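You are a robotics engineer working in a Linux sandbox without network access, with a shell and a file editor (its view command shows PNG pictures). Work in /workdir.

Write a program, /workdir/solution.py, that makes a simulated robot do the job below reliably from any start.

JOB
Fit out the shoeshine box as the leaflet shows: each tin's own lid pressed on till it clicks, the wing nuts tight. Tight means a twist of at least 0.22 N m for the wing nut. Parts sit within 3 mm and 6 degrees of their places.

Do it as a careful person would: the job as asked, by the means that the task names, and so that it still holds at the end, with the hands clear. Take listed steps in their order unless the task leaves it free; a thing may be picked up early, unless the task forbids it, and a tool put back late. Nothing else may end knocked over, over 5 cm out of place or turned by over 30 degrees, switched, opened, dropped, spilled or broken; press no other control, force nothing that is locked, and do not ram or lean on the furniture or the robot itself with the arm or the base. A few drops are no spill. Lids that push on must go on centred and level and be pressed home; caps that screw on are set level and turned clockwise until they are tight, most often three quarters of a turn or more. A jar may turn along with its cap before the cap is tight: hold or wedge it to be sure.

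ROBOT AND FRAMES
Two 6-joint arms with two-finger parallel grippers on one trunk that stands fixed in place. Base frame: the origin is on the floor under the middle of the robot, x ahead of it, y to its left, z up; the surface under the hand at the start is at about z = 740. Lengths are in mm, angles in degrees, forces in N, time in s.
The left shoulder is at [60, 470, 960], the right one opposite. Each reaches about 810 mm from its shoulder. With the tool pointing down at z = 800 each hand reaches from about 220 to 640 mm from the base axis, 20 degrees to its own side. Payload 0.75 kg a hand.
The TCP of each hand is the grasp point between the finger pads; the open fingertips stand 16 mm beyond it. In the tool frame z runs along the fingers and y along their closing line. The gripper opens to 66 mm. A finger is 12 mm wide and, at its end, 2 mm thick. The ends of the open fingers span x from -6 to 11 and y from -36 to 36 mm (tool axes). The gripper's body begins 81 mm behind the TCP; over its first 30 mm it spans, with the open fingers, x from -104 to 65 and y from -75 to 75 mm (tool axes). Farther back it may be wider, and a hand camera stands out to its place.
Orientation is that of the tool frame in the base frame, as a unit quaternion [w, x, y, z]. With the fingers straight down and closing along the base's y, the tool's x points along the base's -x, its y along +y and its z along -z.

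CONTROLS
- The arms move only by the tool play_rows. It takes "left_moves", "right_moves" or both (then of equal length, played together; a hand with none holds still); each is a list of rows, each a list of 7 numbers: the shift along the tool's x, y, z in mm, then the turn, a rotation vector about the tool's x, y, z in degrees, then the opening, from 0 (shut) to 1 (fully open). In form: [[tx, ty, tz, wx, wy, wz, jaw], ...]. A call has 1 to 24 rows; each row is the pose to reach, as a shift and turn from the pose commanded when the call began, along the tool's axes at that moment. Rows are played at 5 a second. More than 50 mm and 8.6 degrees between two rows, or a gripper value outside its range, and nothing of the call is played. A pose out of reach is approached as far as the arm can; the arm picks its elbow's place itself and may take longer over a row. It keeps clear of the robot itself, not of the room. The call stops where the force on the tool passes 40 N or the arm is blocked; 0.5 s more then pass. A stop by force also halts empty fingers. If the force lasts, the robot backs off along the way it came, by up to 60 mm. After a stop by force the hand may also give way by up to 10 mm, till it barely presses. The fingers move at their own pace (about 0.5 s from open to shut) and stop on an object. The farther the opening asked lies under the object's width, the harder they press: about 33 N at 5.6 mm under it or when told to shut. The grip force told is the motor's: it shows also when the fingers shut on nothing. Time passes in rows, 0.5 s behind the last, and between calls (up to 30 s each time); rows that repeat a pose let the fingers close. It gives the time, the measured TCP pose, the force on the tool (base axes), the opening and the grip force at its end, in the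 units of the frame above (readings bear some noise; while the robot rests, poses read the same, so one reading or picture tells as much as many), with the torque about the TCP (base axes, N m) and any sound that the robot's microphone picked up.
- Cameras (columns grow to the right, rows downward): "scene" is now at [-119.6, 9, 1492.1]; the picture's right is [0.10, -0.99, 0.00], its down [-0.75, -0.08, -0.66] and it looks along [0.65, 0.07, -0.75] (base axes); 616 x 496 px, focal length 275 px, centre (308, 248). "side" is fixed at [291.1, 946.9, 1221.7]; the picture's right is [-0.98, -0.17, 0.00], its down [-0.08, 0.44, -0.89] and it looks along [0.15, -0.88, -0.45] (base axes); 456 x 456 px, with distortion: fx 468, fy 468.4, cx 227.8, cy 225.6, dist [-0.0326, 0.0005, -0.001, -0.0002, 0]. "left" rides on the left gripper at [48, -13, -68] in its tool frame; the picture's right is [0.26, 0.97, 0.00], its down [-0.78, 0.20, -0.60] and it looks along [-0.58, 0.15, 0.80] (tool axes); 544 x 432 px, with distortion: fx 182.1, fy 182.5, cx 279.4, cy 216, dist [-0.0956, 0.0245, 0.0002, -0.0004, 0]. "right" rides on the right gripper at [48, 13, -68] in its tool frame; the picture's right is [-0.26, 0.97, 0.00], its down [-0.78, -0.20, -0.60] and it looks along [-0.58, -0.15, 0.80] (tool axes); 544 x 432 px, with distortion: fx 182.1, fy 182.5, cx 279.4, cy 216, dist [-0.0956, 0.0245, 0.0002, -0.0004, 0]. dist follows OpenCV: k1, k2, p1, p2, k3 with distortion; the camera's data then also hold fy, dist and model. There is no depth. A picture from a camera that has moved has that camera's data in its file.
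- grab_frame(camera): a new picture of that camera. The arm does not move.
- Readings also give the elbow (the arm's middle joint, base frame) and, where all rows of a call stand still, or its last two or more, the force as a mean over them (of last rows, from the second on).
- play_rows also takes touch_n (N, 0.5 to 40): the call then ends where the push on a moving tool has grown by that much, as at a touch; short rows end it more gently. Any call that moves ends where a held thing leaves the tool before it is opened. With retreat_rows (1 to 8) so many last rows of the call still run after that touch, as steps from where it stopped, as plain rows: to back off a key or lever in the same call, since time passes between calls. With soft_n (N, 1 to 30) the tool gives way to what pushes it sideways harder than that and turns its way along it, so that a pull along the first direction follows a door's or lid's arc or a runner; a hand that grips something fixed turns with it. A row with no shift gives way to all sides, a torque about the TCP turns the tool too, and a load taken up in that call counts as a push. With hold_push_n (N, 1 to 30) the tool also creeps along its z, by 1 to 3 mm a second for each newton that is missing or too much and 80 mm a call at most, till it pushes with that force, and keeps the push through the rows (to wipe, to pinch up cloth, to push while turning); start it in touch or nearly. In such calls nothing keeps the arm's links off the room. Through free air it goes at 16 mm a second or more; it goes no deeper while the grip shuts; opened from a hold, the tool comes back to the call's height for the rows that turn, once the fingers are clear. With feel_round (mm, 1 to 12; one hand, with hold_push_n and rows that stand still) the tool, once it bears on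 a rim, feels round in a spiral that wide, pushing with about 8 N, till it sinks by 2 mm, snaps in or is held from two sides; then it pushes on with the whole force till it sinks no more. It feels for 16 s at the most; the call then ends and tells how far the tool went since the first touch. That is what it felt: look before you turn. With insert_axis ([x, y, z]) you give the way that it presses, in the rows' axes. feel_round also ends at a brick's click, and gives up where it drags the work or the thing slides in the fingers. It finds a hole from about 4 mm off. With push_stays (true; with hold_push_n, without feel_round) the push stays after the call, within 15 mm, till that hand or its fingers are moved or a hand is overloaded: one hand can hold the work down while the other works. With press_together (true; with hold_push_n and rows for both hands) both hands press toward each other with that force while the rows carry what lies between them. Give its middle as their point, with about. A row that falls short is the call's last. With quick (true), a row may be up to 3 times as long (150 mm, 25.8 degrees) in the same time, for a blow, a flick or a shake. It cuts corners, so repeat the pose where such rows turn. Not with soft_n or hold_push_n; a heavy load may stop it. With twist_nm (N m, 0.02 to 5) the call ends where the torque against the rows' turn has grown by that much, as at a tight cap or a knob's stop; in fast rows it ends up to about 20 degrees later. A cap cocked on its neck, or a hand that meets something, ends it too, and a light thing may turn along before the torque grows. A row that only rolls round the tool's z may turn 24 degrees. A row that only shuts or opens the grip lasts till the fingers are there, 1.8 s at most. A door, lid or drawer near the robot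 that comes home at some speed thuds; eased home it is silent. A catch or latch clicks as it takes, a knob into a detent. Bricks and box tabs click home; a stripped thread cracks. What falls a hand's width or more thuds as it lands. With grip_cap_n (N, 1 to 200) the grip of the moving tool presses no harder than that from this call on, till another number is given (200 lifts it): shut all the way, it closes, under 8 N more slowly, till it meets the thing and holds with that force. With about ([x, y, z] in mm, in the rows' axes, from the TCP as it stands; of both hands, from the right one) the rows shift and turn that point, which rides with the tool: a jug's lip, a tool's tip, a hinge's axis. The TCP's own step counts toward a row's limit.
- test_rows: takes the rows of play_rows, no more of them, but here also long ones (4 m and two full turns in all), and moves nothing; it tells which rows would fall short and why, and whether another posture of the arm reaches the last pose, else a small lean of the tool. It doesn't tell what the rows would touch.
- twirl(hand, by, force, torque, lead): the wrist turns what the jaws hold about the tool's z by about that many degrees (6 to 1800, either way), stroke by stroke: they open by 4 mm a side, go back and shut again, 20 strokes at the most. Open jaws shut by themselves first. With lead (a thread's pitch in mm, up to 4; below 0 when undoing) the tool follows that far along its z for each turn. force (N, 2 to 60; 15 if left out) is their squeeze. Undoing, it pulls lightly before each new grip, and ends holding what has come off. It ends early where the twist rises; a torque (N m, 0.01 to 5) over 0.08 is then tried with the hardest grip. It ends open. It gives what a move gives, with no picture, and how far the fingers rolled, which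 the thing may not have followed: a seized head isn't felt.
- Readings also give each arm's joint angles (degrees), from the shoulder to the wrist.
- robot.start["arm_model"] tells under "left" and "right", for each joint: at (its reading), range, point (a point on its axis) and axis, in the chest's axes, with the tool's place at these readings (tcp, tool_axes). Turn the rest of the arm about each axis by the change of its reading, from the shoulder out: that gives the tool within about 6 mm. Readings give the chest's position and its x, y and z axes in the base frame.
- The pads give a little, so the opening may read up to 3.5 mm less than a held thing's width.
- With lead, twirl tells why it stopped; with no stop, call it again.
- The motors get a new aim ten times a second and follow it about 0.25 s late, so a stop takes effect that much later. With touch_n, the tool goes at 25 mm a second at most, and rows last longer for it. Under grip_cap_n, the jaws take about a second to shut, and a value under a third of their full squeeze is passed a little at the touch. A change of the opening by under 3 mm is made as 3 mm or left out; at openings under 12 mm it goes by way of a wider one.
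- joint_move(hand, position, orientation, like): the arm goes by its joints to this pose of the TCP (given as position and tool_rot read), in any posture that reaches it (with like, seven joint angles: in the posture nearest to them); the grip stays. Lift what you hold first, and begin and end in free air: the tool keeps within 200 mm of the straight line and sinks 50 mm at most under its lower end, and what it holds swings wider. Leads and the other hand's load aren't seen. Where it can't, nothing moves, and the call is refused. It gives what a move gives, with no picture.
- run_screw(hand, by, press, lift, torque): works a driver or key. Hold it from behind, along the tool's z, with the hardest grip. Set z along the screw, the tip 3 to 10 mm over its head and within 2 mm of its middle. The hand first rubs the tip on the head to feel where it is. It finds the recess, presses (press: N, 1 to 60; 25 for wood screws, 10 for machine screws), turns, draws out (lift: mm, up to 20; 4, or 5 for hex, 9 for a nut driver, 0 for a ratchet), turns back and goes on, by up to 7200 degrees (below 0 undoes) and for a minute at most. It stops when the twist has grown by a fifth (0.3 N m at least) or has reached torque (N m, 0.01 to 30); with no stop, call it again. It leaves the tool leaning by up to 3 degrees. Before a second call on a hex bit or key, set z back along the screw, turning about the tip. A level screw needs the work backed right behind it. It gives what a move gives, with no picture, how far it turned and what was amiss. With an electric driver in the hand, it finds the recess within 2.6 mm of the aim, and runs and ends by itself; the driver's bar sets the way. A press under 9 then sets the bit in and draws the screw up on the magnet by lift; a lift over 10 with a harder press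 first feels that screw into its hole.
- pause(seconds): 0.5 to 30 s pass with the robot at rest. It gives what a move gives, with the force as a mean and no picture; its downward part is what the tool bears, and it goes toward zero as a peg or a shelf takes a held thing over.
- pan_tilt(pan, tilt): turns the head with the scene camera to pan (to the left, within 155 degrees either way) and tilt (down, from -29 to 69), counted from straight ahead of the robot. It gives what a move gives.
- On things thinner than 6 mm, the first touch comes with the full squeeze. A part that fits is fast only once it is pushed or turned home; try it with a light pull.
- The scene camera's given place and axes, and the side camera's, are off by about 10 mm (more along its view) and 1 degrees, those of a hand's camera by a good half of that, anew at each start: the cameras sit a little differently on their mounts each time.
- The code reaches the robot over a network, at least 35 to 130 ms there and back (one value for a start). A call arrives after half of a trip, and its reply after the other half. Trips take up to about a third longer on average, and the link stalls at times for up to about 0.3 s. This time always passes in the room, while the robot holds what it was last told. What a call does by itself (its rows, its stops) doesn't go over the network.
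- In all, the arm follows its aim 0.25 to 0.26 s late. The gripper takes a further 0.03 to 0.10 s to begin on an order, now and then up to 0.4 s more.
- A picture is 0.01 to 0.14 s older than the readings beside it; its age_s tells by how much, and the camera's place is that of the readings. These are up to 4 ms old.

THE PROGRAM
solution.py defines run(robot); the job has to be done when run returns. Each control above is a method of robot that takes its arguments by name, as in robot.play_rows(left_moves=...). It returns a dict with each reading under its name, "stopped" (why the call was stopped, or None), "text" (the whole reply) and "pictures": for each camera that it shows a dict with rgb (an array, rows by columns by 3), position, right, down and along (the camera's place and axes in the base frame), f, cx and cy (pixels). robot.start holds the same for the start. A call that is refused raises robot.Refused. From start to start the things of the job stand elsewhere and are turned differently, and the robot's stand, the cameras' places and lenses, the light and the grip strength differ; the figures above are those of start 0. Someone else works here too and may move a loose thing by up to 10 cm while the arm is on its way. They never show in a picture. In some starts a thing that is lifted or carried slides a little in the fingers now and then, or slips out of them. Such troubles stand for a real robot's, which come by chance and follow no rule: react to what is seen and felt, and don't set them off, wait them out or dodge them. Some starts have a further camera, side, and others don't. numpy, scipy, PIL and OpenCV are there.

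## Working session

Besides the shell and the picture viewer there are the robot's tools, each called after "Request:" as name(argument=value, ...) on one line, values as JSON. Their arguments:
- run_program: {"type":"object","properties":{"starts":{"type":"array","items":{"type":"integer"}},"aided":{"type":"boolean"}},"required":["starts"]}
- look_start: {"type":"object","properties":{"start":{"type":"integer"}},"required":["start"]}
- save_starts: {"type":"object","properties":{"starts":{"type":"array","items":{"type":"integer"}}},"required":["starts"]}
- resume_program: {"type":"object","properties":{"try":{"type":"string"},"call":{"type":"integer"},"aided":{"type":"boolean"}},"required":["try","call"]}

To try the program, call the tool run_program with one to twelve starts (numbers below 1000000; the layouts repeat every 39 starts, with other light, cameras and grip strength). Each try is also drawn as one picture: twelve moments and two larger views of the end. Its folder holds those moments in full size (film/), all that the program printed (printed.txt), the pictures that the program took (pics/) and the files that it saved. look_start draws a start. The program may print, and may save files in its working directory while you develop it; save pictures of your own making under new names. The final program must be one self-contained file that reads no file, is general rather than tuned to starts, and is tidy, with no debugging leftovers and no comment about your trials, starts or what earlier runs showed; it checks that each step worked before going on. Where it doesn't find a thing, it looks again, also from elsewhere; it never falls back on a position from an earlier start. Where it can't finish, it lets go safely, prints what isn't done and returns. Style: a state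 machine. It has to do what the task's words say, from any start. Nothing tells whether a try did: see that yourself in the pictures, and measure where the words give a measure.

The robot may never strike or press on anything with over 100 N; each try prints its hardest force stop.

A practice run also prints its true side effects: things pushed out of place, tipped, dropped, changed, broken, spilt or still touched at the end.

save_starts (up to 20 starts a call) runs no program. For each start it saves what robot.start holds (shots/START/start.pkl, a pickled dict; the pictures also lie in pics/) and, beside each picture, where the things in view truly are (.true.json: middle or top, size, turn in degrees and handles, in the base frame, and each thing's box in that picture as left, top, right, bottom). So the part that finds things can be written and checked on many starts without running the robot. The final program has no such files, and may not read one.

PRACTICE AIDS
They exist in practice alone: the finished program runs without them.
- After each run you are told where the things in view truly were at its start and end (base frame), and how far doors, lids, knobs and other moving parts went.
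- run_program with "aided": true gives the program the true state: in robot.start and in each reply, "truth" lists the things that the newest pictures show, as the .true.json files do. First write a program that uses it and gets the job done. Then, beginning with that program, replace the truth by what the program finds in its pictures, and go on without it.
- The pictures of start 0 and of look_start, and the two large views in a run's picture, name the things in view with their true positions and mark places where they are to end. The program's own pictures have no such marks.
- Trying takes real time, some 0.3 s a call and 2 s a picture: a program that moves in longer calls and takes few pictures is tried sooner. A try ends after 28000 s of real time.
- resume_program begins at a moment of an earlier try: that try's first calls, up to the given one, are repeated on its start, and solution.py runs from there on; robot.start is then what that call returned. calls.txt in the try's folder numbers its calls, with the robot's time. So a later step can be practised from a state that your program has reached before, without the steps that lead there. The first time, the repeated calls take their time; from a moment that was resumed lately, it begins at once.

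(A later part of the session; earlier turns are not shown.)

```bash
cd /workdir && cat src/j_job.py
```

```text
# ---------------------------------------------------------------- the job

COLOURS = ("black", "brown", "neutral")
THINGS = [("leaflet", "leaflet", None), ("box", "box", None), ("footrest bar", "bar", None), ("foot pad", "pad", None),
          ("pad's rest", "rest", None), ("rack", "rack", None), ("long divider", "long", None),
          *[("short divider", "short", None)] * 2, *[(f"{c}-capped bottle", "bottle", c) for c in ("blue", "red")],
          *[(f"{c} {kind}", kind, c) for c in COLOURS for kind in ("tin", "lid")],
          *[("dauber", "dauber", None)] * 2, *[("wing nut", "nut", None)] * 2]
LEAFLET = [("long", None, flat(0, 0, DECK_Z)),
           *[("short", None, flat(x, 0, DECK_Z, 90)) for x in (-CROSS_X, CROSS_X)],
           *[(kind, colour, flat(x, -ROW_Y, z)) for kind, z in (("tin", POCKET_Z), ("lid", POCKET_Z + 14))
             for colour, x in zip(COLOURS, (-POCKET_X, 0, POCKET_X))],
           ("bottle", "blue", flat(-POCKET_X, ROW_Y, POCKET_Z)),
           *[("dauber", None, flat(x, ROW_Y, POCKET_Z)) for x in (-DAUBER_X, DAUBER_X)],
           ("bottle", "red", flat(POCKET_X, ROW_Y, POCKET_Z)),
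           ("bar", None, flat(0, 0, GABLE_Z)),
           *[("nut", None, flat(x, 0, GABLE_Z + BAR_HEIGHT)) for x in (-STUD_X, STUD_X)],
           ("pad", None, flat(0, 0, GABLE_Z + BAR_HEIGHT - PEG_LENGTH))]
DROPS = {"tin": range(0, 19, 2), "lid": range(8, 19, 2), "pad": (0, 3, 6)}
LAST_GRASPS = {"nut": pinches((0, 0, 4), 16.5, 14, most=0)}
SLIDING_KINDS = ("bar", "pad")
MOST_TROUBLES = 8


class State(enum.Enum):
    SURVEY = enum.auto()
    LOOK_OVER = enum.auto()
    SEARCH = enum.auto()
    TRACE = enum.auto()
    PLAN = enum.auto()
    MOVE_BOX = enum.auto()
    SLIDE = enum.auto()
    APPROACH = enum.auto()
    PICK = enum.auto()
    SET_DOWN = enum.auto()
    HAND_OVER = enum.auto()
    LAY_DOWN = enum.auto()
    INSERT = enum.auto()
    VERIFY = enum.auto()
    CHECK = enum.auto()
    NUDGE = enum.auto()
    PRESS = enum.auto()
    SCREW = enum.auto()
    RECOVER = enum.auto()
    FINISH = enum.auto()
    DONE = enum.auto()


class Task:
    """One part's place in the box, and how far the work on it has come."""

    def __init__(self, box, kind, colour, seat):
        self.kind, self.colour, self.seat = kind, colour, seat
        self.goal = Goal(box, seat, DROPS.get(kind, (0,)), LAST_GRASPS.get(kind))
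        self.thing, self.done, self.troubles, self.nudges, self.presses, self.first_sound = None, False, 0, 0, 0, 0

    def suits(self, thing):
        return (thing.kind, thing.colour) == (self.kind, self.colour)


class Job:
    """The state machine: each state is the method of its name, which gives the next state."""

    def __init__(self, robot):
        self.cell = Cell(robot)
        self.planner, self.finder = Planner(self.cell), Finder(self.cell)
        self.things = [self.cell.add(*entry) for entry in THINGS]
        self.layout, self.box = Layout(self.cell, self.planner), self.cell.first("box")
        self.hands = Hands(self.cell, self.planner, self.finder, self.layout)
        self.tasks = [Task(self.box, *entry) for entry in LEAFLET]
        self.state, self.searches, self.box_place, self.haul = State.SURVEY, 0, None, None
        self.thing, self.leg, self.tries, self.handed = None, None, 0, False

    @property
    def task(self):
        return next((task for task in self.tasks if not task.done), self.tasks[-1])

    def run(self):
        while self.state is not State.DONE:
            self.state = self.advance()

    def advance(self):
        try:
            return getattr(self, self.state.name.lower())()
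        except Exception as trouble:
            print(f"{self.state.name}: {trouble}")
            self.task.troubles += 1
            if self.state is State.FINISH:
                return State.DONE
            return State.RECOVER if self.task.troubles <= MOST_TROUBLES + 3 else State.FINISH

    def survey(self):
        """Clear the head's view, find the large things, and look at all the table with both hands."""
        paths = {arm: self.planner.sweep(arm, arm.q, arm.joints(PARK[arm.hand])) for arm in self.cell.arms.values()}
        length = max(map(len, paths.values()))
        self.cell.play({arm: (path + path[-1:] * (length - len(path)), FULL_OPENING) for arm, path in paths.items()})
        self.cell.robot.pan_tilt(pan=0, tilt=48)
        views = [self.cell.picture()]
        for arm in self.cell.arms.values():
            for T in vantages(arm):
                arm.follow(self.planner.sweep(arm, arm.q, arm.joints(T)))
                views.append(self.cell.picture(arm))
            arm.follow(self.planner.sweep(arm, arm.q, paths[arm][-1]))
        self.finder.take_bearings(views)
        self.finder.find_all(self.things, views)
        return State.PLAN

    def look_over(self):
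        self.hands.park()
        self.finder.refresh()
        return State.PLAN

    def search(self):
        """Look for what is missing with both hands, from other places each time."""
        views = []
        self.searches += 1
        for arm in self.cell.arms.values():
            for T in vantages(arm, 1.0):
                with contextlib.suppress(Trouble):
                    self.planner.travel(arm, T, FULL_OPENING)
                    views.append(self.cell.picture(arm))
                    self.finder.follow_up(views[-1:], [self.box, self.finder.table])
            self.hands.park()
        views.append(self.cell.picture())
        self.finder.find_all([t for t in self.things if t.local is None], views)
        if self.has_work:
            return State.PLAN
        for thing in [t for t in self.things if t.local is None and self.task.suits(t)][:1]:
            thing.last = self.finder.locate(thing, views)[1]
        raise Trouble("a part is missing")

    def trace(self):
        """Find a lost thing again; one that has come to lie at its seat is left there and checked."""
        thing, task = next(t for t in self.things if t.lost), self.task
        self.hands.trace(thing)
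        if task.suits(thing) and not task.thing and self.box.known and not thing.fallen:
            off = inv(task.goal.T) @ thing.T
            if norm(off[:3, 3]) < 15 and (thing.kind in ROUND_KINDS + ("nut",) or abs(wrap(yaw_of(off), 180)) < 6):
                thing.hand_to(self.box, *SEATED)
                self.thing, task.thing, thing.seated = thing, thing, True
                return State.SCREW if thing.kind == "nut" else State.CHECK
        return State.LOOK_OVER

    def spares(self):
        return [t for t in self.things if t.known and not t.seated and self.task.suits(t)]

    @property
    def has_work(self):
        """Whether the box and a part for the task at hand are known."""
        return self.box.known and bool(self.task.thing or self.spares())

    def plan(self):
        """Decide what is to be moved next, and how."""
        if self.thing and isinstance(self.thing.parent, Arm):
            return self.plan_held()
        if self.task.done or self.task.troubles > MOST_TROUBLES:
            return State.FINISH
        if any(thing.lost for thing in self.things):
            return State.TRACE
        if not self.has_work or self.searches < 2 and not all(thing.known for thing in self.things):
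            return State.SEARCH
        if not self.box_is_set:
            return self.plan_box()
        if self.task.thing:
            return State.VERIFY
        self.thing = min(self.spares(), key=lambda t: norm((t.T - self.task.goal.T)[:3, 3]) + 500 * (not t.parent and not t.fallen))
        if self.task.kind == "lid":
            tin = next(task.thing for task in self.tasks if (task.kind, task.colour) == ("tin", self.task.colour))
            self.task.goal.local = flat(*(tin.local[:2, 3] + 0.4 * (self.task.seat - tin.local)[:2, 3]), self.task.seat[2, 3])
        self.leg = self.layout.route(self.thing, self.task.goal)
        if self.leg is None:
            self.task.troubles += 0.5
            self.thing, self.leg = self.layout.make_way(self.thing, self.task.goal)
        if self.leg:
            return State.APPROACH
        if self.thing.fallen or self.thing.kind in SLIDING_KINDS and not self.thing.parent:
            return State.SLIDE
        self.thing.lose()
        raise Trouble(f"there is no way to bring the {self.thing.name}")

    @property
    def box_is_set(self):
        """Whether the box stands where it was put; the fuller it is, the farther it may have strayed."""
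        if not self.box.known or self.box_place is None:
            return False
        strayed = norm(unstep(inv(self.box_place) @ self.box.T) * vec(1, 1, 1, 3, 3, 3))
        return self.layout.bar.seated or strayed < (50 if self.tasks[0].done else 25)

    def plan_held(self):
        """A part in a hand gets two tries at its place; else it is stood up to be taken anew, handed over or laid down."""
        thing, task = self.thing, self.task
        wanted = task.suits(thing) and self.box.known and self.box_place is not None and (self.tries < 2 or thing.kind in DIVIDERS)
        self.leg = self.layout.put_away(thing.parent, [task.goal] * (wanted and task.goal.admits(thing)))
        if self.leg:
            return State.INSERT if self.leg.goal.parent else State.SET_DOWN
        return State.LAY_DOWN if self.handed or thing.kind == "nut" else State.HAND_OVER

    def plan_box(self):
        """Choose where the box is to stand; whatever is in its way is moved first."""
        stuck = collections.Counter()
        for landing in self.layout.landings()[:400]:
            if any(stuck[thing] > 1 for thing in landing.blockers) or stuck.total() > 12:
                continue
            if not self.tasks[0].done and not self.admits_divider(landing):
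                continue
            stays = np.array_equal(landing.T, self.box.T)
            self.haul = None if stays else self.layout.haul(landing.T)
            pull = [self.box.T] if stays else self.haul.pull
            blockers = landing.blockers + [t for t in self.layout.touched(pull[1:], 5) if t.kind in GRASPS]
            if blockers:
                self.thing = min(blockers, key=lambda thing: thing.kind == "bar")
                self.leg = self.layout.aside(self.thing, [self.box.T, landing.T] + pull[-1:] * (self.thing.kind != "bar"))
                if self.leg:
                    return State.APPROACH
                stuck[self.thing] += 1
            elif not stays:
                return State.MOVE_BOX
            else:
                self.box_place = self.box.T
                if self.box.T[1, 0] > 0 and not self.tasks[0].done:
                    self.tasks[1:3] = sorted(self.tasks[1:3], key=lambda task: -task.goal.T[1, 3])
                return State.PLAN
        self.thing = next((thing for thing in stuck if thing.kind in SLIDING_KINDS), None)
        if self.thing:
            return State.SLIDE
        raise Trouble("there is no room for the box")

    def admits_divider(self, landing):
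        """Whether a hand could take the long divider from the rack and put it in, were the box at a landing."""
        with contextlib.ExitStack() as stack:
            stack.enter_context(self.box.imagined(None, landing.T))
            for thing in landing.blockers:
                stack.enter_context(thing.imagined(None, None))
            return self.layout.direct(self.cell.first("long"), self.tasks[0].goal, 12.0) is not None

    def move_box(self):
        self.hands.haul(self.haul)
        return State.LOOK_OVER

    def slide(self):
        """Slide a part that no hand can take where it lies to where one can, and find it again."""
        self.task.troubles += 0.5
        way = self.layout.way_in(self.thing)
        try:
            self.hands.nudge(self.thing, way)
            self.thing.local = shifted(self.thing.T, way)
        finally:
            self.thing.lose()
        return State.LOOK_OVER

    def approach(self):
        if self.hands.approach(self.leg, self.thing):
            return State.PICK
        self.task.troubles += 0.5
        self.hands.retreat(self.leg.arm)
        return State.PLAN

    def pick(self):
        self.tries, self.handed = 0, False
        self.hands.pick(self.leg, self.thing)
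        if self.leg.goal is None:
            return State.PLAN
        return State.INSERT if self.leg.goal.parent else State.SET_DOWN

    def set_down(self):
        self.hands.set_down(self.leg, self.thing)
        return State.LOOK_OVER

    def hand_over(self):
        self.handed = True
        plan = self.planner.meeting(self.thing, self.task.goal if self.task.suits(self.thing) and self.box.known else None)
        if plan:
            self.hands.hand_over(plan, self.thing)
        return State.PLAN

    def lay_down(self):
        self.task.troubles += 0.5
        self.hands.lay_down(self.thing.parent)
        return State.LOOK_OVER

    def insert(self):
        self.tries += 1
        self.task.first_sound = len(self.cell.sounds)
        if self.thing.kind == "nut":
            self.hands.start_nut(self.leg, self.thing)
        else:
            self.hands.insert(self.leg, self.thing)
        if self.leg.goal is not self.task.goal:
            return State.LOOK_OVER
        self.task.thing, self.thing.seated = self.thing, True
        return State.VERIFY

    def verify(self):
        if self.task.kind == "nut":
            return State.SCREW
        self.hands.verify(self.task.thing, self.task.goal.local)
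        return State.CHECK

    def misfit(self, task):
        """How far a task's part is from its seat: sideways, in height, and tilted."""
        off = inv(task.seat) @ task.thing.local
        return norm(off[:2, 3]), off[2, 3], tilt_of(off)

    @property
    def clicked(self):
        return any("snap" in sound for sound in self.cell.sounds[self.task.first_sound:])

    def check(self):
        """See that the part sits in its place, and go on to press it home if it is a lid."""
        task = self.task
        aside, high, tilt = self.misfit(task)
        if aside > 3 or high > 2.5 + (task.kind == "lid") or tilt > 4.5:
            if task.kind in ("tin", "lid") and aside < 12 and task.nudges < 4:
                return State.NUDGE
            task.thing.seated = False
            raise Trouble(f"the {task.thing.name} does not sit right")
        if task.kind == "lid" and not self.clicked:
            if task.presses < 2:
                return State.PRESS
            print(f"no click was heard from the {task.thing.name}")
        task.done = True
        return State.LOOK_OVER

    def nudge(self):
        """A lid that hangs on its tin's rim has to go toward its high side; a tin has to go toward its pocket."""
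        task, thing = self.task, self.task.thing
        task.nudges += 1
        way = (task.goal.T - thing.T)[:3, 3] * vec(1, 1, 0)
        if task.kind == "lid" and norm(way) < 6:
            way = unit(thing.T[:3, 2] * vec(1, 1, 0)) * (4 if self.clicked or task.nudges == 3 else -4)
        self.hands.nudge(thing, way + 2 * unit(way))
        return State.VERIFY

    def press(self):
        self.task.presses += 1
        self.hands.press(self.task.thing)
        return State.VERIFY

    def screw(self):
        self.hands.screw(self.task.thing)
        self.task.done = True
        return State.LOOK_OVER

    def recover(self):
        """Draw the hands back. A part that has left the fingers has to be looked for."""
        if self.task.thing and not self.task.thing.seated:
            self.task.thing = None
        for arm in self.cell.arms.values():
            held = arm.held
            if held and arm.width < max(arm.grasp.width - 6, 1.2):
                held.lose()
            if self.planner.clearance(arm, arm.q, arm.width, self.planner.obstacles(arm), 15, arm.held) < 15:
                if not arm.held:
                    arm.grip(min(FULL_OPENING, arm.width + 8))
                self.hands.retreat(arm)
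        return State.LOOK_OVER if self.finder.table.known else State.SURVEY

    def finish(self):
        left = [f"{task.colour or ''} {task.kind}".strip() for task in self.tasks if not task.done]
        print("not done: " + ", ".join(left) if left else "the box is fitted out")
        for arm in self.cell.arms.values():
            if arm.held:
                self.hands.lay_down(arm)
        self.hands.park()
        return State.DONE


def run(robot):
    Job(robot).run()
```

```bash
cd /workdir && cat src/f_plan.py
```

```text
# ---------------------------------------------------------------- choosing grasps and ways

SHUT = 0.0
HAND_MARGIN, ARM_MARGIN, TRAVEL_MARGIN = 2.0, 15.0, 14.0


def leaning(heading, lean):
    """The tool pointing down, then swung by lean about its closing line toward the heading."""
    return rz(heading) @ ry(-lean) @ DOWN


class Grasp(collections.namedtuple("Grasp", "tool width wide loose cost", defaults=[SHUT] * 4)):
    """A pose of the tool in a thing's frame, with the thing's width there and the openings to come and to go."""


def lifted(tool, height):
    """The tool drawn back upward, square to its closing line."""
    return shifted(tool, height * unit(EZ - tool[:3, 1] * tool[2, 1]))


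def pinches(point, width, play, cost=0.0, most=45, rise=0.0, cant=0.0, yaw=0.0, slack=3.0):
    """Grasps at a point of an upright thing, with the tool swung about its closing line by up to most."""
    return [Grasp(pose(point, rx(cant)) @ pose(EZ * rise * abs(lean), leaning(yaw, lean)) @ pose(-PINCH), width,
                  min(FULL_OPENING, width + play), width + slack, cost + min((lean / 22) ** 2, 2 + abs(lean) / 15))
            for lean in range(-most, most + 1, 5)]


def wing_pinches(rest):
    """Grasps of a lying nut by the tips of its wings, with the fingertips on the ground."""
    lying = resting("nut", *rest)
    grasps = [grasp._replace(tool=shifted(grasp.tool, 4.4 * EX * grasp.tool[0, 2])) for yaw in (0, 180)
              for grasp in pinches((at(lying, EZ * 14.5)[0], 0, 2.2), 35.5, 16, most=25, rise=0.08, yaw=yaw)]
    return [grasp._replace(tool=inv(lying) @ grasp.tool, cost=20 * (grasp.tool[0, 2] + 0.36) ** 2 + 2 * (grasp.tool[0, 0] < 0)) for grasp in grasps]


GRASPS = {
    "long": [grasp for x in (0, -25, 25) for z, cost in ((23, 0), (28, 8)) for grasp in pinches((x, 0, z), 4, 14, cost + abs(x) / 15)],
    "short": [grasp for x in (-20, 20) for z, cost in ((23, 0), (28, 8)) for grasp in pinches((x, 0, z), 4, 14, cost)],
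    "tin": pinches((0, 0, 18), 54.4, 12),
    "lid": pinches((0, 0, 4.2), 57.6, 12, rise=0.04),
    "bottle": pinches((0, 0, 70), 27.5, 20, most=60, slack=5),
    "dauber": pinches((0, 0, 64), 21, 24, most=60, slack=10),
    "bar": pinches((0, 0, 6.5), 54, 12),
    "nut": [grasp for yaw in (0, -15, 15, -30, 30) for grasp in pinches((0, 0, 4), 16.5, 14, (yaw / 15) ** 2, rise=0.055, yaw=yaw)],
    "pad": [grasp for x in (0, -25, 25, -45, 45)
            for z, cant, cost in ((17, 0, 0), (19.5, 0, 1), (17, -7, 3), (17, 7, 3), (14, -14, 6), (14, 14, 6))
            for grasp in pinches((x, 0, z), 56, 10, cost + (x / 22) ** 2, cant=cant)],
}
RESCUES = {
    **{kind: [grasp for x in xs for yaw in (0, 180)
              for grasp in pinches((x, -0.2, 18), 36, 16, cost=abs(x) / 30, most=35, rise=0.07, cant=90, yaw=yaw)]
       for kind, xs in (("long", (-70, 70, -110, 110)), ("short", (-45, 45, -60, 60)))},
    "tin": pinches((0, 0, 6), 55.3, 12, cant=180) + pinches((0, 3, 7), 55.3, 12, cant=90, yaw=90) + pinches((0, 3, 7), 55.3, 12, cant=90, yaw=-90),
    "lid": pinches((0, 0, 6), 57.6, 12, rise=0.04, cant=180),
    "bottle": [grasp for yaw in (-90, 90) for grasp in pinches((0, 4, 38), 38.6, 20, cant=90, yaw=yaw, slack=5)],
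    "dauber": [grasp for y, cant, yaw in ((2.5, 90, -90), (2.5, 90, 90), (0, 180, 0))
               for grasp in pinches((0, y, 40), 11.2, 20, cant=cant, yaw=yaw, slack=10)],
    "bar": [grasp for x in (-70, 70) for yaw in (0, 180) for grasp in pinches((x, 0, 8), 16, 16, cant=90, yaw=yaw)],
    "nut": [grasp for rest in RESTS["nut"] for grasp in wing_pinches(rest)],
    "pad": [grasp for x in (-25, 25) for yaw in (0, 180) for grasp in
            pinches((x, 0, 18), 56, 10, cant=180, yaw=yaw) + pinches((x, 0, 18), 12.5, 16, cant=90, yaw=yaw)],
}
TWINS = {kind: [flat(0, 0, 0, yaw) for yaw in range(0, 360, 5 if kind in ROUND_KINDS else 180)] for kind in GRASPS}
Stance = collections.namedtuple("Stance", "cost twin tool drop", defaults=[0])
Plan = collections.namedtuple("Plan", "cost arm grasp pick place goal")
MEETING_ROOM = ((330, -120, 920), (520, 120, 1060))


class Goal:
    """Where a thing is to go: a pose on the table or in another thing, and the heights it may be let go from."""

    def __init__(self, parent, local, drops=(0,), grasps=None):
        self.parent, self.local, self.drops, self.grasps = parent, local, drops, grasps

    @property
    def T(self):
        return self.parent.T @ self.local if self.parent else self.local

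    def admits(self, thing):
        """Whether a thing may be brought here as it lies in the hand."""
        return not self.grasps or any(grasp.tool[:3, 2] @ thing.local[2, :3] > 0.99 for grasp in self.grasps)


def strain(q):
    """How awkward a posture is: near the end of the reach, of a joint's range, or with a straight wrist."""
    short = vec(58 - q[2], 35 - q[4], q[4] - 105, abs(q[5]) - 135, abs(q[3]) - 70) / vec(9, 10, 6, 14, 20)
    return float((np.maximum(short, 0) ** 2).sum())


class Planner:
    """Finds grasps and ways on which an arm and its load touch nothing."""

    def __init__(self, cell):
        self.cell = cell

    def obstacles(self, arm, but=(), other_arm=True):
        found = [(t.shape, t.T, 0.0) for t in self.cell.things if t.known and t.parent is not arm and t not in but]
        found += [(shape, T, 8.0) for shape, T in self.cell.other(arm).bodies() if other_arm]
        return found + [(TRUNK_SHAPE, np.eye(4), 10.0)]

    @staticmethod
    def clearance(arm, q, opening, obstacles, enough, load=None):
        """The least gap, up to enough, between the arm at the readings q and the table or an obstacle."""
        bodies = [body + (margin,) for body, margin in zip(arm.bodies(q, opening), (0, HAND_MARGIN, ARM_MARGIN))]
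        if load:
            bodies.append((load.shape, bodies[0][1] @ load.local, 0))
        for shape, T, margin in bodies:
            enough = min(enough, (shape.points @ T[2, :3]).min() + T[2, 3] - TABLE_Z - margin + 2 * (margin == 0))
            for other, place, more in obstacles:
                if enough < 0:
                    return enough
                enough = gap_between(shape, T, other, place, enough + margin + more) - margin - more
        return enough

    @staticmethod
    def stances(arm, grasp, place, twins):
        """The twins of a thing at place with which the arm reaches a grasp and above it, the easiest first."""
        found = []
        for twin in twins:
            tool = place @ twin @ grasp.tool
            q = arm.joints(tool) if tool[2, 2] < -0.4 else None
            above = None if q is None else arm.joints(raised(tool, 60 if tool[2, 3] < TABLE_Z + 140 else 30))
            if above is not None and abs(above - q).max() < 60:
                found.append(Stance(max(strain(q), strain(above)), twin, tool))
        return sorted(found, key=lambda stance: stance.cost)

    def best_stance(self, arm, stances, opening, obstacles, bound, wanted, drops=(0,)):
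        """Of some stances the cheapest under bound, counting gaps under wanted and the height to let go from."""
        best = None
        for stance in stances:
            for drop in drops:
                cost, q = stance.cost + 0.6 * (drop - drops[0]), arm.joints(raised(stance.tool, drop))
                if cost >= bound or q is None:
                    break
                gap = self.clearance(arm, q, opening, obstacles, wanted)
                for height in (25, 50):
                    above = arm.joints(lifted(stance.tool, drop + height))
                    if gap > 0.3 and above is not None:
                        gap = self.clearance(arm, above, opening, obstacles, gap)
                cost += 8 * (1 - gap / wanted) ** 2
                if gap > 0.3 and cost < bound:
                    bound, best = cost, Stance(cost, stance.twin, stance.tool, drop)
                if gap < -0.6 * (drops[-1] - drop) - 3:
                    break
        return best

    def placing(self, arm, thing, grasp, goal, bound=25.0):
        """The best stance to let a thing go at a goal."""
        stances = self.stances(arm, grasp, goal.T, TWINS["tin" if thing.kind == "nut" else thing.kind]) if bound > 0 else []
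        return self.best_stance(arm, stances, grasp.loose, self.obstacles(arm, [thing]), bound, 3.0, goal.drops)

    def choose(self, arm, thing, goal=None, bound=25.0):
        """The best way to take a thing and bring it to a goal, or just to take it; or None."""
        obstacles, best = self.obstacles(arm, [thing]), None
        grasps = goal and goal.grasps or GRASPS[thing.kind]
        if thing.fallen:
            grasps = RESCUES[thing.kind] + grasps * bool(goal)
        for grasp in sorted(grasps, key=lambda g: g.cost):
            if thing.parent and thing.kind in ("tin", "lid"):
                grasp = grasp._replace(wide=grasp.width + 5)
            picks = self.stances(arm, grasp, thing.T, TWINS[thing.kind]) if grasp.cost < bound else []
            if not picks:
                continue
            cost, place = grasp.cost, None
            if goal is not None:
                place = self.placing(arm, thing, grasp, goal, bound - cost - picks[0].cost)
                if place is None:
                    continue
                cost += place.cost
            pick = self.best_stance(arm, picks, grasp.wide, obstacles, bound - cost, 4.0)
            if pick is not None:
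                bound = cost + pick.cost
                best = Plan(bound, arm, grasp, pick, place, goal)
        return best

    def takeovers(self, giver, taker, thing, goal):
        """Grasps for one hand on a thing that the other holds, as (cost, grasp, twin), the best for a goal first."""
        hold, found = inv(thing.local), []
        for grasp in GRASPS[thing.kind]:
            place = goal and self.placing(taker, thing, grasp, goal)
            for twin in TWINS[thing.kind][::3 if thing.kind in ROUND_KINDS else 1]:
                tool = twin @ grasp.tool
                if -0.97 < tool[:3, 2] @ hold[:3, 2] < 0.7:
                    gap = min(gap_between(a, hold, b, tool, 14) for a in (fingers_shape(round(giver.width + 8)), HAND_SHAPE)
                              for b in (fingers_shape(round(grasp.wide)), HAND_SHAPE))
                    found += [(grasp.cost + (place.cost if place else 15) - gap / 2, grasp, twin)] * (gap > 5)
        return sorted(found, key=lambda entry: entry[0])

    def meeting(self, thing, goal):
        """A plan for the other hand to take the held thing over in the air; its goal is the thing's pose there. Or None."""
        giver, taker, hold, plans = thing.parent, self.cell.other(thing.parent), inv(thing.local), []
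        for cost, grasp, twin in self.takeovers(giver, taker, thing, goal)[:20]:
            tool = twin @ grasp.tool
            axes = (tool[:3, 2] + hold[:3, 2], tool[:3, 2] - hold[:3, 2])
            level = Rotation.align_vectors((-EZ, SIDE[taker.hand] * EY), [unit(axis) for axis in axes])[0].as_matrix()
            for _ in range(60):
                T = pose(RANDOM.uniform(*MEETING_ROOM), turn(RANDOM.normal(0, 18, 3)) @ level) @ pose(-thing.shape.middle)
                qs = [arm.joints(T @ part @ pose((0, 0, -back))) for arm, part in ((giver, hold), (taker, tool)) for back in (0, 60)]
                if not any(q is None for q in qs):
                    plans.append(Plan(cost + max(map(strain, qs)), taker, grasp, Stance(0, twin, T @ tool), None, Goal(None, T)))
        for plan in sorted(plans, key=lambda plan: plan.cost)[:200]:
            q, still = giver.joints(plan.goal.T @ hold), self.obstacles(giver)
            forearm = giver.bodies(q)[2] + (8.0,)
            if (self.clearance(giver, q, giver.width, still, 21, thing) > 20 and
                    self.clearance(taker, taker.joints(plan.pick.tool), plan.grasp.wide, self.obstacles(taker, [thing], False) + [forearm], 16) > 15):
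                return plan
        return None

    def bedding(self, arm):
        """A tool pose that lays the held thing on a free spot, handy to take again; a nut so that it tips onto its foot."""
        thing, found = arm.held, []
        for x, y, heading, lean in RANDOM.uniform((300, -550, -180, -55), (650, 550, 180, 55), (8000, 4)):
            tool = pose(R=leaning(heading, lean))
            T = tool @ thing.local
            middle, lowest = at(T, thing.shape.middle), at(T, thing.shape.points)[:, 2].min()
            tool = shifted(tool, vec(x - middle[0], y - middle[1], TABLE_Z - lowest))
            q = arm.joints(raised(tool, 4))
            if q is not None and arm.joints(raised(tool, 60)) is not None:
                cost = (middle[2] - lowest) / 2 + 2 * T[:3, 2] @ unit(tool[:3, 3] - SHOULDER[arm.hand])
                found.append((strain(q) + (tilt_of(T) / 4 - 20 if thing.kind == "nut" and tilt_of(T) < 38 else cost), tool, q))
        obstacles = [(shape, T, more + 20 * (shape is not SHAPES["table"])) for shape, T, more in self.obstacles(arm)]
        free = (entry for entry in sorted(found, key=lambda entry: entry[0]) if self.clearance(arm, entry[2], arm.grasp.wide, obstacles, 5, thing) > 4)

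        def effort(entry):
            with thing.imagined(None, entry[1] @ thing.local):
                plan = self.choose(arm, thing) if thing.fallen else None
                return entry[0] + (plan.cost if plan else 20 * thing.fallen)
        return min(itertools.islice(free, 10), key=effort, default=(0, None))[1]

    def poke(self, arm, thing, point):
        """The best stance for the shut fingertips on a point of a thing (base frame), or None."""
        obstacles, best, bound = self.obstacles(arm, [thing] + [t for t in self.cell.things if t.kind == "tin"]), None, 25.0
        for lean in sorted(range(-55, 56, 5), key=abs):
            tip = vec(2.4 - 5 * np.sign(lean), 0, 16)
            grasp = Grasp(pose(R=leaning(0, lean)) @ pose(-tip), cost=(lean / 15) ** 2)
            stances = [stance._replace(cost=stance.cost + grasp.cost)
                       for stance in self.stances(arm, grasp, pose(point), TWINS["tin"][::2])]
            best = self.best_stance(arm, stances, SHUT, obstacles, bound, 5.0) or best
            bound = best.cost if best else bound
        return best

    def vantage(self, point, eyes):
        """An empty hand and a free pose from which it sees a point well, from another side than these eyes did."""
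        working = [(shape, T) for arm in self.cell.arms.values() if arm.held for shape, T in arm.bodies()]
        screens = [(shape, inv(T)) for shape, T in working + [(t.shape, t.T) for t in self.cell.things if t.known]
                   if shape.distance(at(inv(T), point)[None], 1) > 0.5]
        lowest = TABLE_Z + max([min(2 * t.shape.radius, 100) + 25 for t in self.cell.things if not t.known] + [0])
        found = []
        for arm in [arm for arm in self.cell.arms.values() if not arm.held]:
            away = point - SHOULDER[arm.hand]
            obstacles = self.obstacles(arm) + [(shape, raised(T, by), 0.0) for shape, T in working for by in (-50, 50)]
            for heading, lean, roll, far in RANDOM.uniform((-90, -30, -90, 60), (90, 70, 90, 220), (250, 4)):
                T = pose(point, leaning(math.degrees(math.atan2(away[1], away[0])) + heading, lean) @ rz(roll)) @ pose((-15, 0, -far))
                q, eye = arm.joints(T), at(T, arm.camera.local[:3, 3])
                if q is not None and T[2, 3] > lowest:
                    hidden = any(shape.hides(at(back, eye), at(back, point)[None], 2)[0] for shape, back in screens)
                    alike = max([unit(eye - point) @ unit(other - point) - 0.7 for other in eyes] + [0])
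                    found.append((strain(q) + far / 30 + 5 * hidden + 25 * alike - 2 * unit(eye - point)[2], arm, T, q, obstacles))
        for _, arm, T, q, obstacles in sorted(found, key=lambda entry: entry[0]):
            if self.clearance(arm, q, FULL_OPENING, obstacles, 21) > 20:
                return arm, T
        raise Trouble("no hand gets a look there")

    def sweep(self, arm, start, end):
        """Joint readings from start to end, so close that each step fits in a row."""
        poses = [arm.tool_at(start + (end - start) * share) for share in np.linspace(0, 1, 9)]
        steps = [unstep(inv(a) @ b) for a, b in zip(poses, poses[1:])]
        count = math.ceil(8 * max(max(norm(d[:3]) / 32, norm(d[3:]) / 5.8) for d in steps) + 1e-6)
        return [start + (end - start) * (k + 1) / count for k in range(count)]

    def way(self, arm, T, opening, room=TRAVEL_MARGIN):
        """A free path to the tool pose T: up as far as needed, across, and down. None if there is none."""
        obstacles, load, ends = self.obstacles(arm), arm.held, (arm.T, T)
        gaps = [self.clearance(arm, q, opening, obstacles, room, load) for q in (arm.q, arm.joints(T))]

        def free(q):
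            here = arm.tool_at(q)
            margin = min(room, *(gap - 2 + room / 120 * norm(unstep(inv(end) @ here) * vec(1, 1, 1, 2, 2, 2))
                                 for gap, end in zip(gaps, ends)))
            return self.clearance(arm, q, opening, obstacles, margin + 1, load) > margin

        def leg(end, height, freedom):
            rise = max(0.0, height - end[2, 3])
            inward = unit((SHOULDER[arm.hand] - end[:3, 3]) * vec(1, 1, 0))
            off = unit(EZ + freedom * vec(*RANDOM.normal(0, 0.8, 2), 0)) * RANDOM.uniform(10, 70)
            bend = shifted(end, off if freedom else EZ * rise)
            aside = freedom * (inward * RANDOM.uniform(0, 120) + vec(*RANDOM.normal(0, 25, 2), 0))
            swing = freedom * (np.cross(EZ, inward) * RANDOM.uniform(0, 20) + EZ * RANDOM.normal(0, 15))
            top = pose(bend[:3, 3] + EZ * max(0.0, height - bend[2, 3]) + aside, turn(swing) @ end[:3, :3])
            parts = [arm.line(bend, 24, end) if rise or freedom else [], arm.line(top, 24, bend) if freedom else []]
            if None not in parts and all(free(q) for q in (parts[0] + parts[1])[::-1]):
                return [arm.joints(end)] + parts[0] + parts[1]
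            return None

        for freedom, tries in ((0, 1), (0.5, 4), (1, 8)):
            for height in np.repeat(np.arange(min(end[2, 3] for end in ends), TABLE_Z + 360, 25), tries):
                up = leg(ends[0], height, freedom * RANDOM.integers(2))
                down = up and leg(ends[1], height, freedom * RANDOM.integers(2))
                across = down and self.sweep(arm, arm.q if len(up) == 1 else up[-1], down[-1])
                if across and all(free(across[k]) for k in RANDOM.permutation(len(across))):
                    return up[1:] + across + down[-2::-1]
        return self.way(arm, T, opening, room / 2) if room > 5 else None

    def travel(self, arm, T, opening=None):
        opening = arm.opening if opening is None else opening
        path = None if arm.joints(T) is None else self.way(arm, T, max(opening, arm.width))
        if path is None:
            raise Trouble(f"the {arm.hand} arm has no free way")
        arm.follow(path, opening)
```

```bash
cd /workdir && cat src/h_layout.py
```

```text
# ---------------------------------------------------------------- where the box and the parts are to go

FIXED_KINDS = ("table", "leaflet", "rack", "rest")
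BOX_HALF = vec(153, 86)
STUD_HOLD, HOLD_Z, STUD_GRASP = vec(2.4, 0, 11), 135.0, Grasp(None, 5.8)
NUT_REACH, HAUL_REACHES, RELAY_COST = 562.0, (690, 715, 735), 5.0
Landing = collections.namedtuple("Landing", "cost T blockers")
Haul = collections.namedtuple("Haul", "near far pull goal")


def reach(arm, point):
    return norm((point - SHOULDER[arm.hand])[:2])


def cheapest(plans):
    return min(filter(None, plans), key=lambda plan: plan.cost, default=None)


def footprint(thing):
    """Points on a thing's edges, as far as they are low enough to be in the box's way."""
    points = at(thing.T, thing.shape.probes)
    return points[points[:, 2] < TABLE_Z + STUD_Z]


def box_gap(T, points, end_margin=0.0):
    """How far points are from the box standing at T, seen from above."""
    over = abs(at(inv(T), points)[:, :2]) - BOX_HALF - vec(end_margin, 0)
    return float(np.linalg.norm(np.maximum(over, 0), axis=1).min())


def between(A, B, pace):
    """Poses after A up to B, about pace mm or a quarter as many degrees apart."""
    way, twist = B[:3, 3] - A[:3, 3], rotvec(A[:3, :3].T @ B[:3, :3])
    count = math.ceil(max(norm(way), 4 * norm(twist)) / pace + 1e-6)
    return [pose(A[:3, 3] + way * k / count, A[:3, :3] @ turn(twist * k / count)) for k in range(1, count + 1)]


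class Layout:
    """Decides where the box is to stand, how it gets there, and by which hands and stops a part goes."""

    def __init__(self, cell, planner):
        self.cell, self.planner, self.arms = cell, planner, list(cell.arms.values())
        self.box, self.bar = cell.first("box"), cell.first("bar")

    def standing(self):
        """What stands or lies on the table beside the box."""
        return [t for t in self.cell.things if t.known and not t.parent and t.kind not in ("table", "box")]

    def stud_ends(self, T):
        """For each arm the x, in the frame of the box at T, of the stud on its side."""
        return {arm: -SIDE[arm.hand] * STUD_X * np.sign(T[1, 0]) for arm in self.arms}

    def landings(self):
        """Poses for the box in which both hands reach into it and work its nuts from above, the best first."""
        across = 90 if abs(wrap(yaw_of(self.box.T) - 90)) < 55 else -90
        places = [flat(x, y, TABLE_Z, across + swing) for x in range(420, 520, 10) for y in range(-60, 90, 10)
                  for swing in range(-20, 26, 5)]
        shorts = [t for t in self.standing() if t.kind == "short"]
        prints, found = {thing: footprint(thing) for thing in self.standing()}, []
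        for T in [self.box.T] + places:
            reaches = [reach(arm, at(T, (x, 0, 0))) for arm, x in self.stud_ends(T).items()]
            if max(reaches) > NUT_REACH + 6 * (T is self.box.T):
                continue
            cost = sum((max(0.0, r - 510) / 30) ** 2 for r in reaches) + (wrap(yaw_of(T) - 90, 180) / 15) ** 2
            cost += ((T[1, 3] - 5) / 50) ** 2 + (max(0.0, T[0, 3] - 440) / (25 if across > 0 else 45)) ** 2
            if len(shorts) == 2:
                arm = min(self.arms, key=lambda arm: reach(arm, shorts[0].T[:3, 3]))
                wrist = at(T, (-CROSS_X * np.sign(self.stud_ends(T)[arm]), 150 * np.sign(T[1, 0]), 0))
                cost += min(14.0, (max(0.0, reach(arm, wrist) - 545) / 16) ** 2)
            blockers = []
            for thing, points in prints.items():
                gap = box_gap(T, points, 8 * (thing.kind in ROUND_KINDS))
                if thing.kind in FIXED_KINDS or thing.kind in DIVIDERS:
                    cost += 99 * (gap < 10) + (thing.kind == "long") * (max(0.0, 90 - gap) / 14) ** 2
                elif thing is self.bar:
                    blockers += [thing] * (gap < 12 or box_gap(T, at(thing.T, corners((-25, 25), (-27, 27), [0]))) < 31)
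                elif gap < 24:
                    blockers.append(thing)
            cost += 3.0 * (T is not self.box.T) + sum({"bar": 5.0, "pad": 8.0}.get(t.kind, 1.5) for t in blockers)
            if cost < 60:
                found.append(Landing(cost, T, blockers))
        return sorted(found, key=lambda landing: landing.cost)

    @staticmethod
    def stud_tool(arm, T, x, lean):
        """The tool's pose when it pinches the stud at x of the box at T, pointing away from its shoulder."""
        away = T[:3, :3].T @ (at(T, (x, 0, 0)) - SHOULDER[arm.hand])
        return T @ pose((x, 0, HOLD_Z), leaning(math.degrees(math.atan2(away[1], away[0])), lean)) @ pose(-STUD_HOLD)

    def stud_path(self, arm, x, poses, leans):
        """Readings that keep a hand on a stud through these poses of the box; None if it can't."""
        path = [arm.joints(self.stud_tool(arm, T, x, lean)) for T, lean in zip(poses, leans)]
        return None if any(q is None for q in path) else path

    def stud_leans(self, arm, x, poses, firsts=range(0, 65, 5)):
        """How a hand on a stud is to lean through these poses of the box, as steadily as it can."""
        best, least = None, math.inf
        for first, last in itertools.product(firsts, range(0, 65, 5)):
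            cost, leans = ((first - last) / 8) ** 2 + (first / 30) ** 2, np.linspace(first, last, len(poses))
            above = [raised(poses[0], 40)] if len(firsts) > 1 else [poses[0]]
            path = cost < least and self.stud_path(arm, x, above + poses, np.r_[first, leans])
            if path and (cost := cost + 3 * max(map(strain, path))) < least:
                best, least = leans, cost
        if best is None:
            raise Trouble(f"the {arm.hand} hand can't follow the box")
        return best

    def touched(self, poses, margin):
        """The things that the box would come too near in these poses."""
        return [t for t in self.standing() if any(gap_between(self.box.shape, T, t.shape, t.T, margin) < margin for T in poses)]

    def haul(self, goal):
        """The box's way to goal. If its far stud is hard to reach, its near end is lifted and drawn in first."""
        start, ends = self.box.T, self.stud_ends(goal)
        near, far = sorted(self.arms, key=lambda arm: at(start, (ends[arm], 0, 0))[0])
        inward, heel = start[:3, 0] * np.sign(ends[near]), pose((BOX_HALF[0] * np.sign(ends[far]), 0, 0))
        for most, tilt in itertools.product(HAUL_REACHES, (5, 8, 11, 14)):
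            draw = next(d for d in range(0, 400, 10) if reach(far, at(start, (ends[far], 0, 0)) + inward * d) < most
                        or at(start, (ends[near], 0, 0))[0] + inward[0] * d < 250)
            tipped = start @ heel @ pose(R=ry(tilt * np.sign(ends[far]))) @ inv(heel)
            pull = [start] + (between(start, tipped, 8) + between(tipped, shifted(tipped, inward * draw), 12) if draw else [])
            if not draw or not self.touched(pull[1:], 5) or most == HAUL_REACHES[-1] and not self.touched(pull[len(pull) // 3:], 7):
                break
        return Haul((near, ends[near]), (far, ends[far]), pull, goal)

    def carry(self, start, goal):
        """The box's poses from start to goal, lifted no higher than it takes to clear what is in between."""
        for lift in (10, 32, 55, 85, 115):
            up = flat(*start[:2, 3], max(TABLE_Z + lift, start[2, 3]), yaw_of(start))
            across = between(up, raised(goal, lift), 12)
            if not self.touched(across, 9):
                break
        down = between(across[-1], raised(goal, 8), 10) + between(raised(goal, 8), goal, 3)
        return between(start, up, 6) + across + down

    def spots(self, thing, keep_out):
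        """Free places (x, y, z, yaw) on the table with their costs, outside the box's poses keep_out."""
        length, width = thing.shape.high[:2]
        radius = width if thing.kind in ("bar", "pad") else length
        yaws = range(0, 180, 10) if radius < length else [0]
        spots = np.array(list(itertools.product(range(260, 720, 15), range(-570, 571, 15), [TABLE_Z], yaws)))
        along = np.linspace(radius - length, length - radius, 1 + int((length - radius) / 15))[:, None, None]
        points = spots[:, :3] + along * np.column_stack([np.cos(np.radians(spots[:, 3])), np.sin(np.radians(spots[:, 3])), 0 * spots[:, 3]])
        gaps = np.where((abs(at(inv(self.cell.first("table").T), points)[..., :2]) < TABLE_HALF - radius - 8).all(2), 60.0, 0)
        for shape, T in [(t.shape, t.T) for t in self.standing() if t is not thing] + [(self.box.shape, T) for T in keep_out]:
            over = abs(at(inv(T), points) - shape.middle)[..., :2] - (shape.high - shape.middle)[:2]
            gaps = np.minimum(gaps, np.linalg.norm(np.maximum(over, 0), axis=2) - radius - 14 * (shape is self.box.shape))
        free = gaps.min(0) > 16
        return spots[free], ((60 - gaps.min(0)[free]) / 25) ** 2

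    @staticmethod
    def few(spots, costs, count):
        """Goals at the cheapest few of some places, well apart."""
        chosen = []
        for spot in spots[np.argsort(costs)[:2000]]:
            if len(chosen) < count and all(norm(spot - other) > 40 for other in chosen):
                chosen.append(spot)
        return [Goal(None, flat(*spot)) for spot in chosen]

    @staticmethod
    def stretch(arm, spots, origin=None):
        """The cost of places far out in an arm's reach, or too near for a hand that leans to reach origin."""
        far = np.linalg.norm(spots[:, :2] - SHOULDER[arm.hand][:2], axis=1)
        least = 300 if origin is None or reach(arm, origin) < 650 else reach(arm, origin) - 110
        return (np.maximum(far - 540, 0) / 50) ** 2 + (np.maximum(least - far, 0) / 30) ** 2

    def direct(self, thing, goal, bound=25.0):
        return cheapest(self.planner.choose(arm, thing, goal, bound) for arm in self.arms)

    def aside(self, thing, keep_out, shunned=None):
        """A plan to stand a thing out of the box's way, and well away from shunned; failing that, to pick it up if it has fallen."""
        spots, costs = self.spots(thing, keep_out)
        costs = costs + np.linalg.norm(spots[:, :3] - thing.T[:3, 3], axis=1) / 120
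        if shunned:
            costs += np.maximum(220 - np.linalg.norm(spots[:, :3] - shunned.T[:3, 3], axis=1), 0) / 25
        plans = []
        for arm in self.arms:
            if thing.kind not in DIVIDERS and self.planner.choose(arm, thing):
                for goal in self.few(spots, costs + self.stretch(arm, spots, thing.T[:3, 3]), 6):
                    plans.append(self.planner.choose(arm, thing, goal))
                    if plans[-1] and plans[-1].cost < 4:
                        break
        return cheapest(plans) or (self.direct(thing, None) if thing.fallen else None)

    def make_way(self, thing, goal):
        """For a thing that no hand gets to its goal: the neighbour, or else the thing, to move first, with its plan."""
        others = [t for t in self.standing() if t is not thing and t.kind in GRASPS and t.kind not in DIVIDERS]
        for other in sorted(others, key=lambda t: gap_between(t.shape, t.T, thing.shape, thing.T, 300))[:4]:
            with other.imagined(None, None):
                helps = self.route(thing, goal)
            if helps and (plan := self.aside(other, [self.box.T], thing)):
                return other, plan
        return thing, self.aside(thing, [self.box.T], thing)

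    def way_in(self, thing):
        """The free shift after which a thing that is too far out, or hemmed in, is easiest to take."""
        others, table = [t for t in self.standing() + [self.box] if t is not thing and t.known], self.cell.first("table")

        def gap(T):
            return min(gap_between(thing.shape, T, t.shape, t.T, 12) for t in others)

        def cost(way):
            end = shifted(thing.T, way)
            if (abs((inv(table.T) @ end)[:2, 3]) > TABLE_HALF - 30).any() or min(map(gap, between(thing.T, end, 20))) < gap(thing.T) - 1:
                return math.inf
            arm = min(self.arms, key=lambda arm: reach(arm, end[:3, 3]))
            with thing.imagined(None, end):
                plan = self.planner.choose(arm, thing)
            return (plan.cost if plan else 30) + reach(arm, end[:3, 3]) / 40 + norm(way) / 60 - gap(end) / 4
        return min((rz(heading) @ EX * length for heading in range(0, 360, 30) for length in (10, 35, 70)), key=cost)

    def put_away(self, arm, goals):
        """A plan to bring the held thing to the first of some goals that the hand gets it to, or else onto a free spot."""
        thing, held = arm.held, arm.grasp._replace(tool=inv(arm.held.local))
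        if thing.kind == "short":
            goals = goals + self.free_slots()
        elif thing.kind != "long":
            spots, costs = self.spots(thing, [self.box.T] * self.box.known)
            goals = goals + self.few(spots, costs + np.linalg.norm(spots[:, :2] - thing.T[:2, 3], axis=1) / 120 + self.stretch(arm, spots), 12)
        return next((Plan(place.cost, arm, arm.grasp, None, place, goal) for goal in goals
                     if (place := self.planner.placing(arm, thing, held, goal))), None)

    def free_slots(self):
        taken = [t.T for t in self.cell.things if t.kind == "short" and t.known and t.parent is self.box]
        slots = [Goal(self.box, flat(x, 0, DECK_Z, 90)) for x in (-CROSS_X, CROSS_X) if self.box.known]
        return [slot for slot in slots if all(norm((slot.T - T)[:3, 3]) > 30 for T in taken)]

    def stops(self, thing, giver, taker):
        """Places where one hand may leave a thing for another, or for itself to take it anew."""
        if thing.kind == "short":
            return self.free_slots()
        if thing.kind in ("long", "bar"):
            return []
        spots, costs = self.spots(thing, [self.box.T])
        if self.bar.known and (thing.kind == "nut" or not self.bar.parent and thing.kind in ("tin", "lid", "bottle")):
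            on_bar = at(self.bar.T, [(x, 0, BAR_HEIGHT) for x in (-100, -70, -20, 0, 20, 70, 100)])
            spots, costs = np.vstack([spots, np.pad(on_bar, ((0, 0), (0, 1)))]), np.r_[costs, np.ones(len(on_bar))]
        return self.few(spots, costs + self.stretch(giver, spots, thing.T[:3, 3]) + self.stretch(taker, spots), 5)

    def route(self, thing, goal):
        """The plan for a thing's next leg: straight to its goal, or to a stop if that makes both ends much easier."""
        best = None if thing.fallen and goal.grasps else self.direct(thing, goal)
        if thing.fallen:
            return best or self.aside(thing, [self.box.T])
        least = best.cost if best else 40.0
        if least < RELAY_COST + (10 if thing.kind == "short" else 1):
            return best
        picks = {arm: self.planner.choose(arm, thing) for arm in self.arms}
        places = {arm: min((grasp.cost + stance.cost for grasp in goal.grasps or GRASPS[thing.kind]
                            if (stance := self.planner.placing(arm, thing, grasp, goal, least - RELAY_COST - grasp.cost))),
                           default=math.inf) for arm in self.arms}
        pairs = [(picks[giver].cost + places[taker] + RELAY_COST, giver, taker)
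                 for giver in self.arms for taker in self.arms if picks[giver]]
        for floor, giver, taker in sorted(pairs, key=lambda pair: pair[0]):
            for stop in self.stops(thing, giver, taker) if floor < least - 1 else ():
                first = floor < least - 2 and self.planner.choose(giver, thing, stop, least - RELAY_COST - places[taker])
                if first:
                    with thing.imagined(None, stop.T @ first.place.twin):
                        second = self.planner.choose(taker, thing, goal, least - RELAY_COST - first.cost)
                    if second:
                        best, least = first, first.cost + second.cost + RELAY_COST
        return best
```

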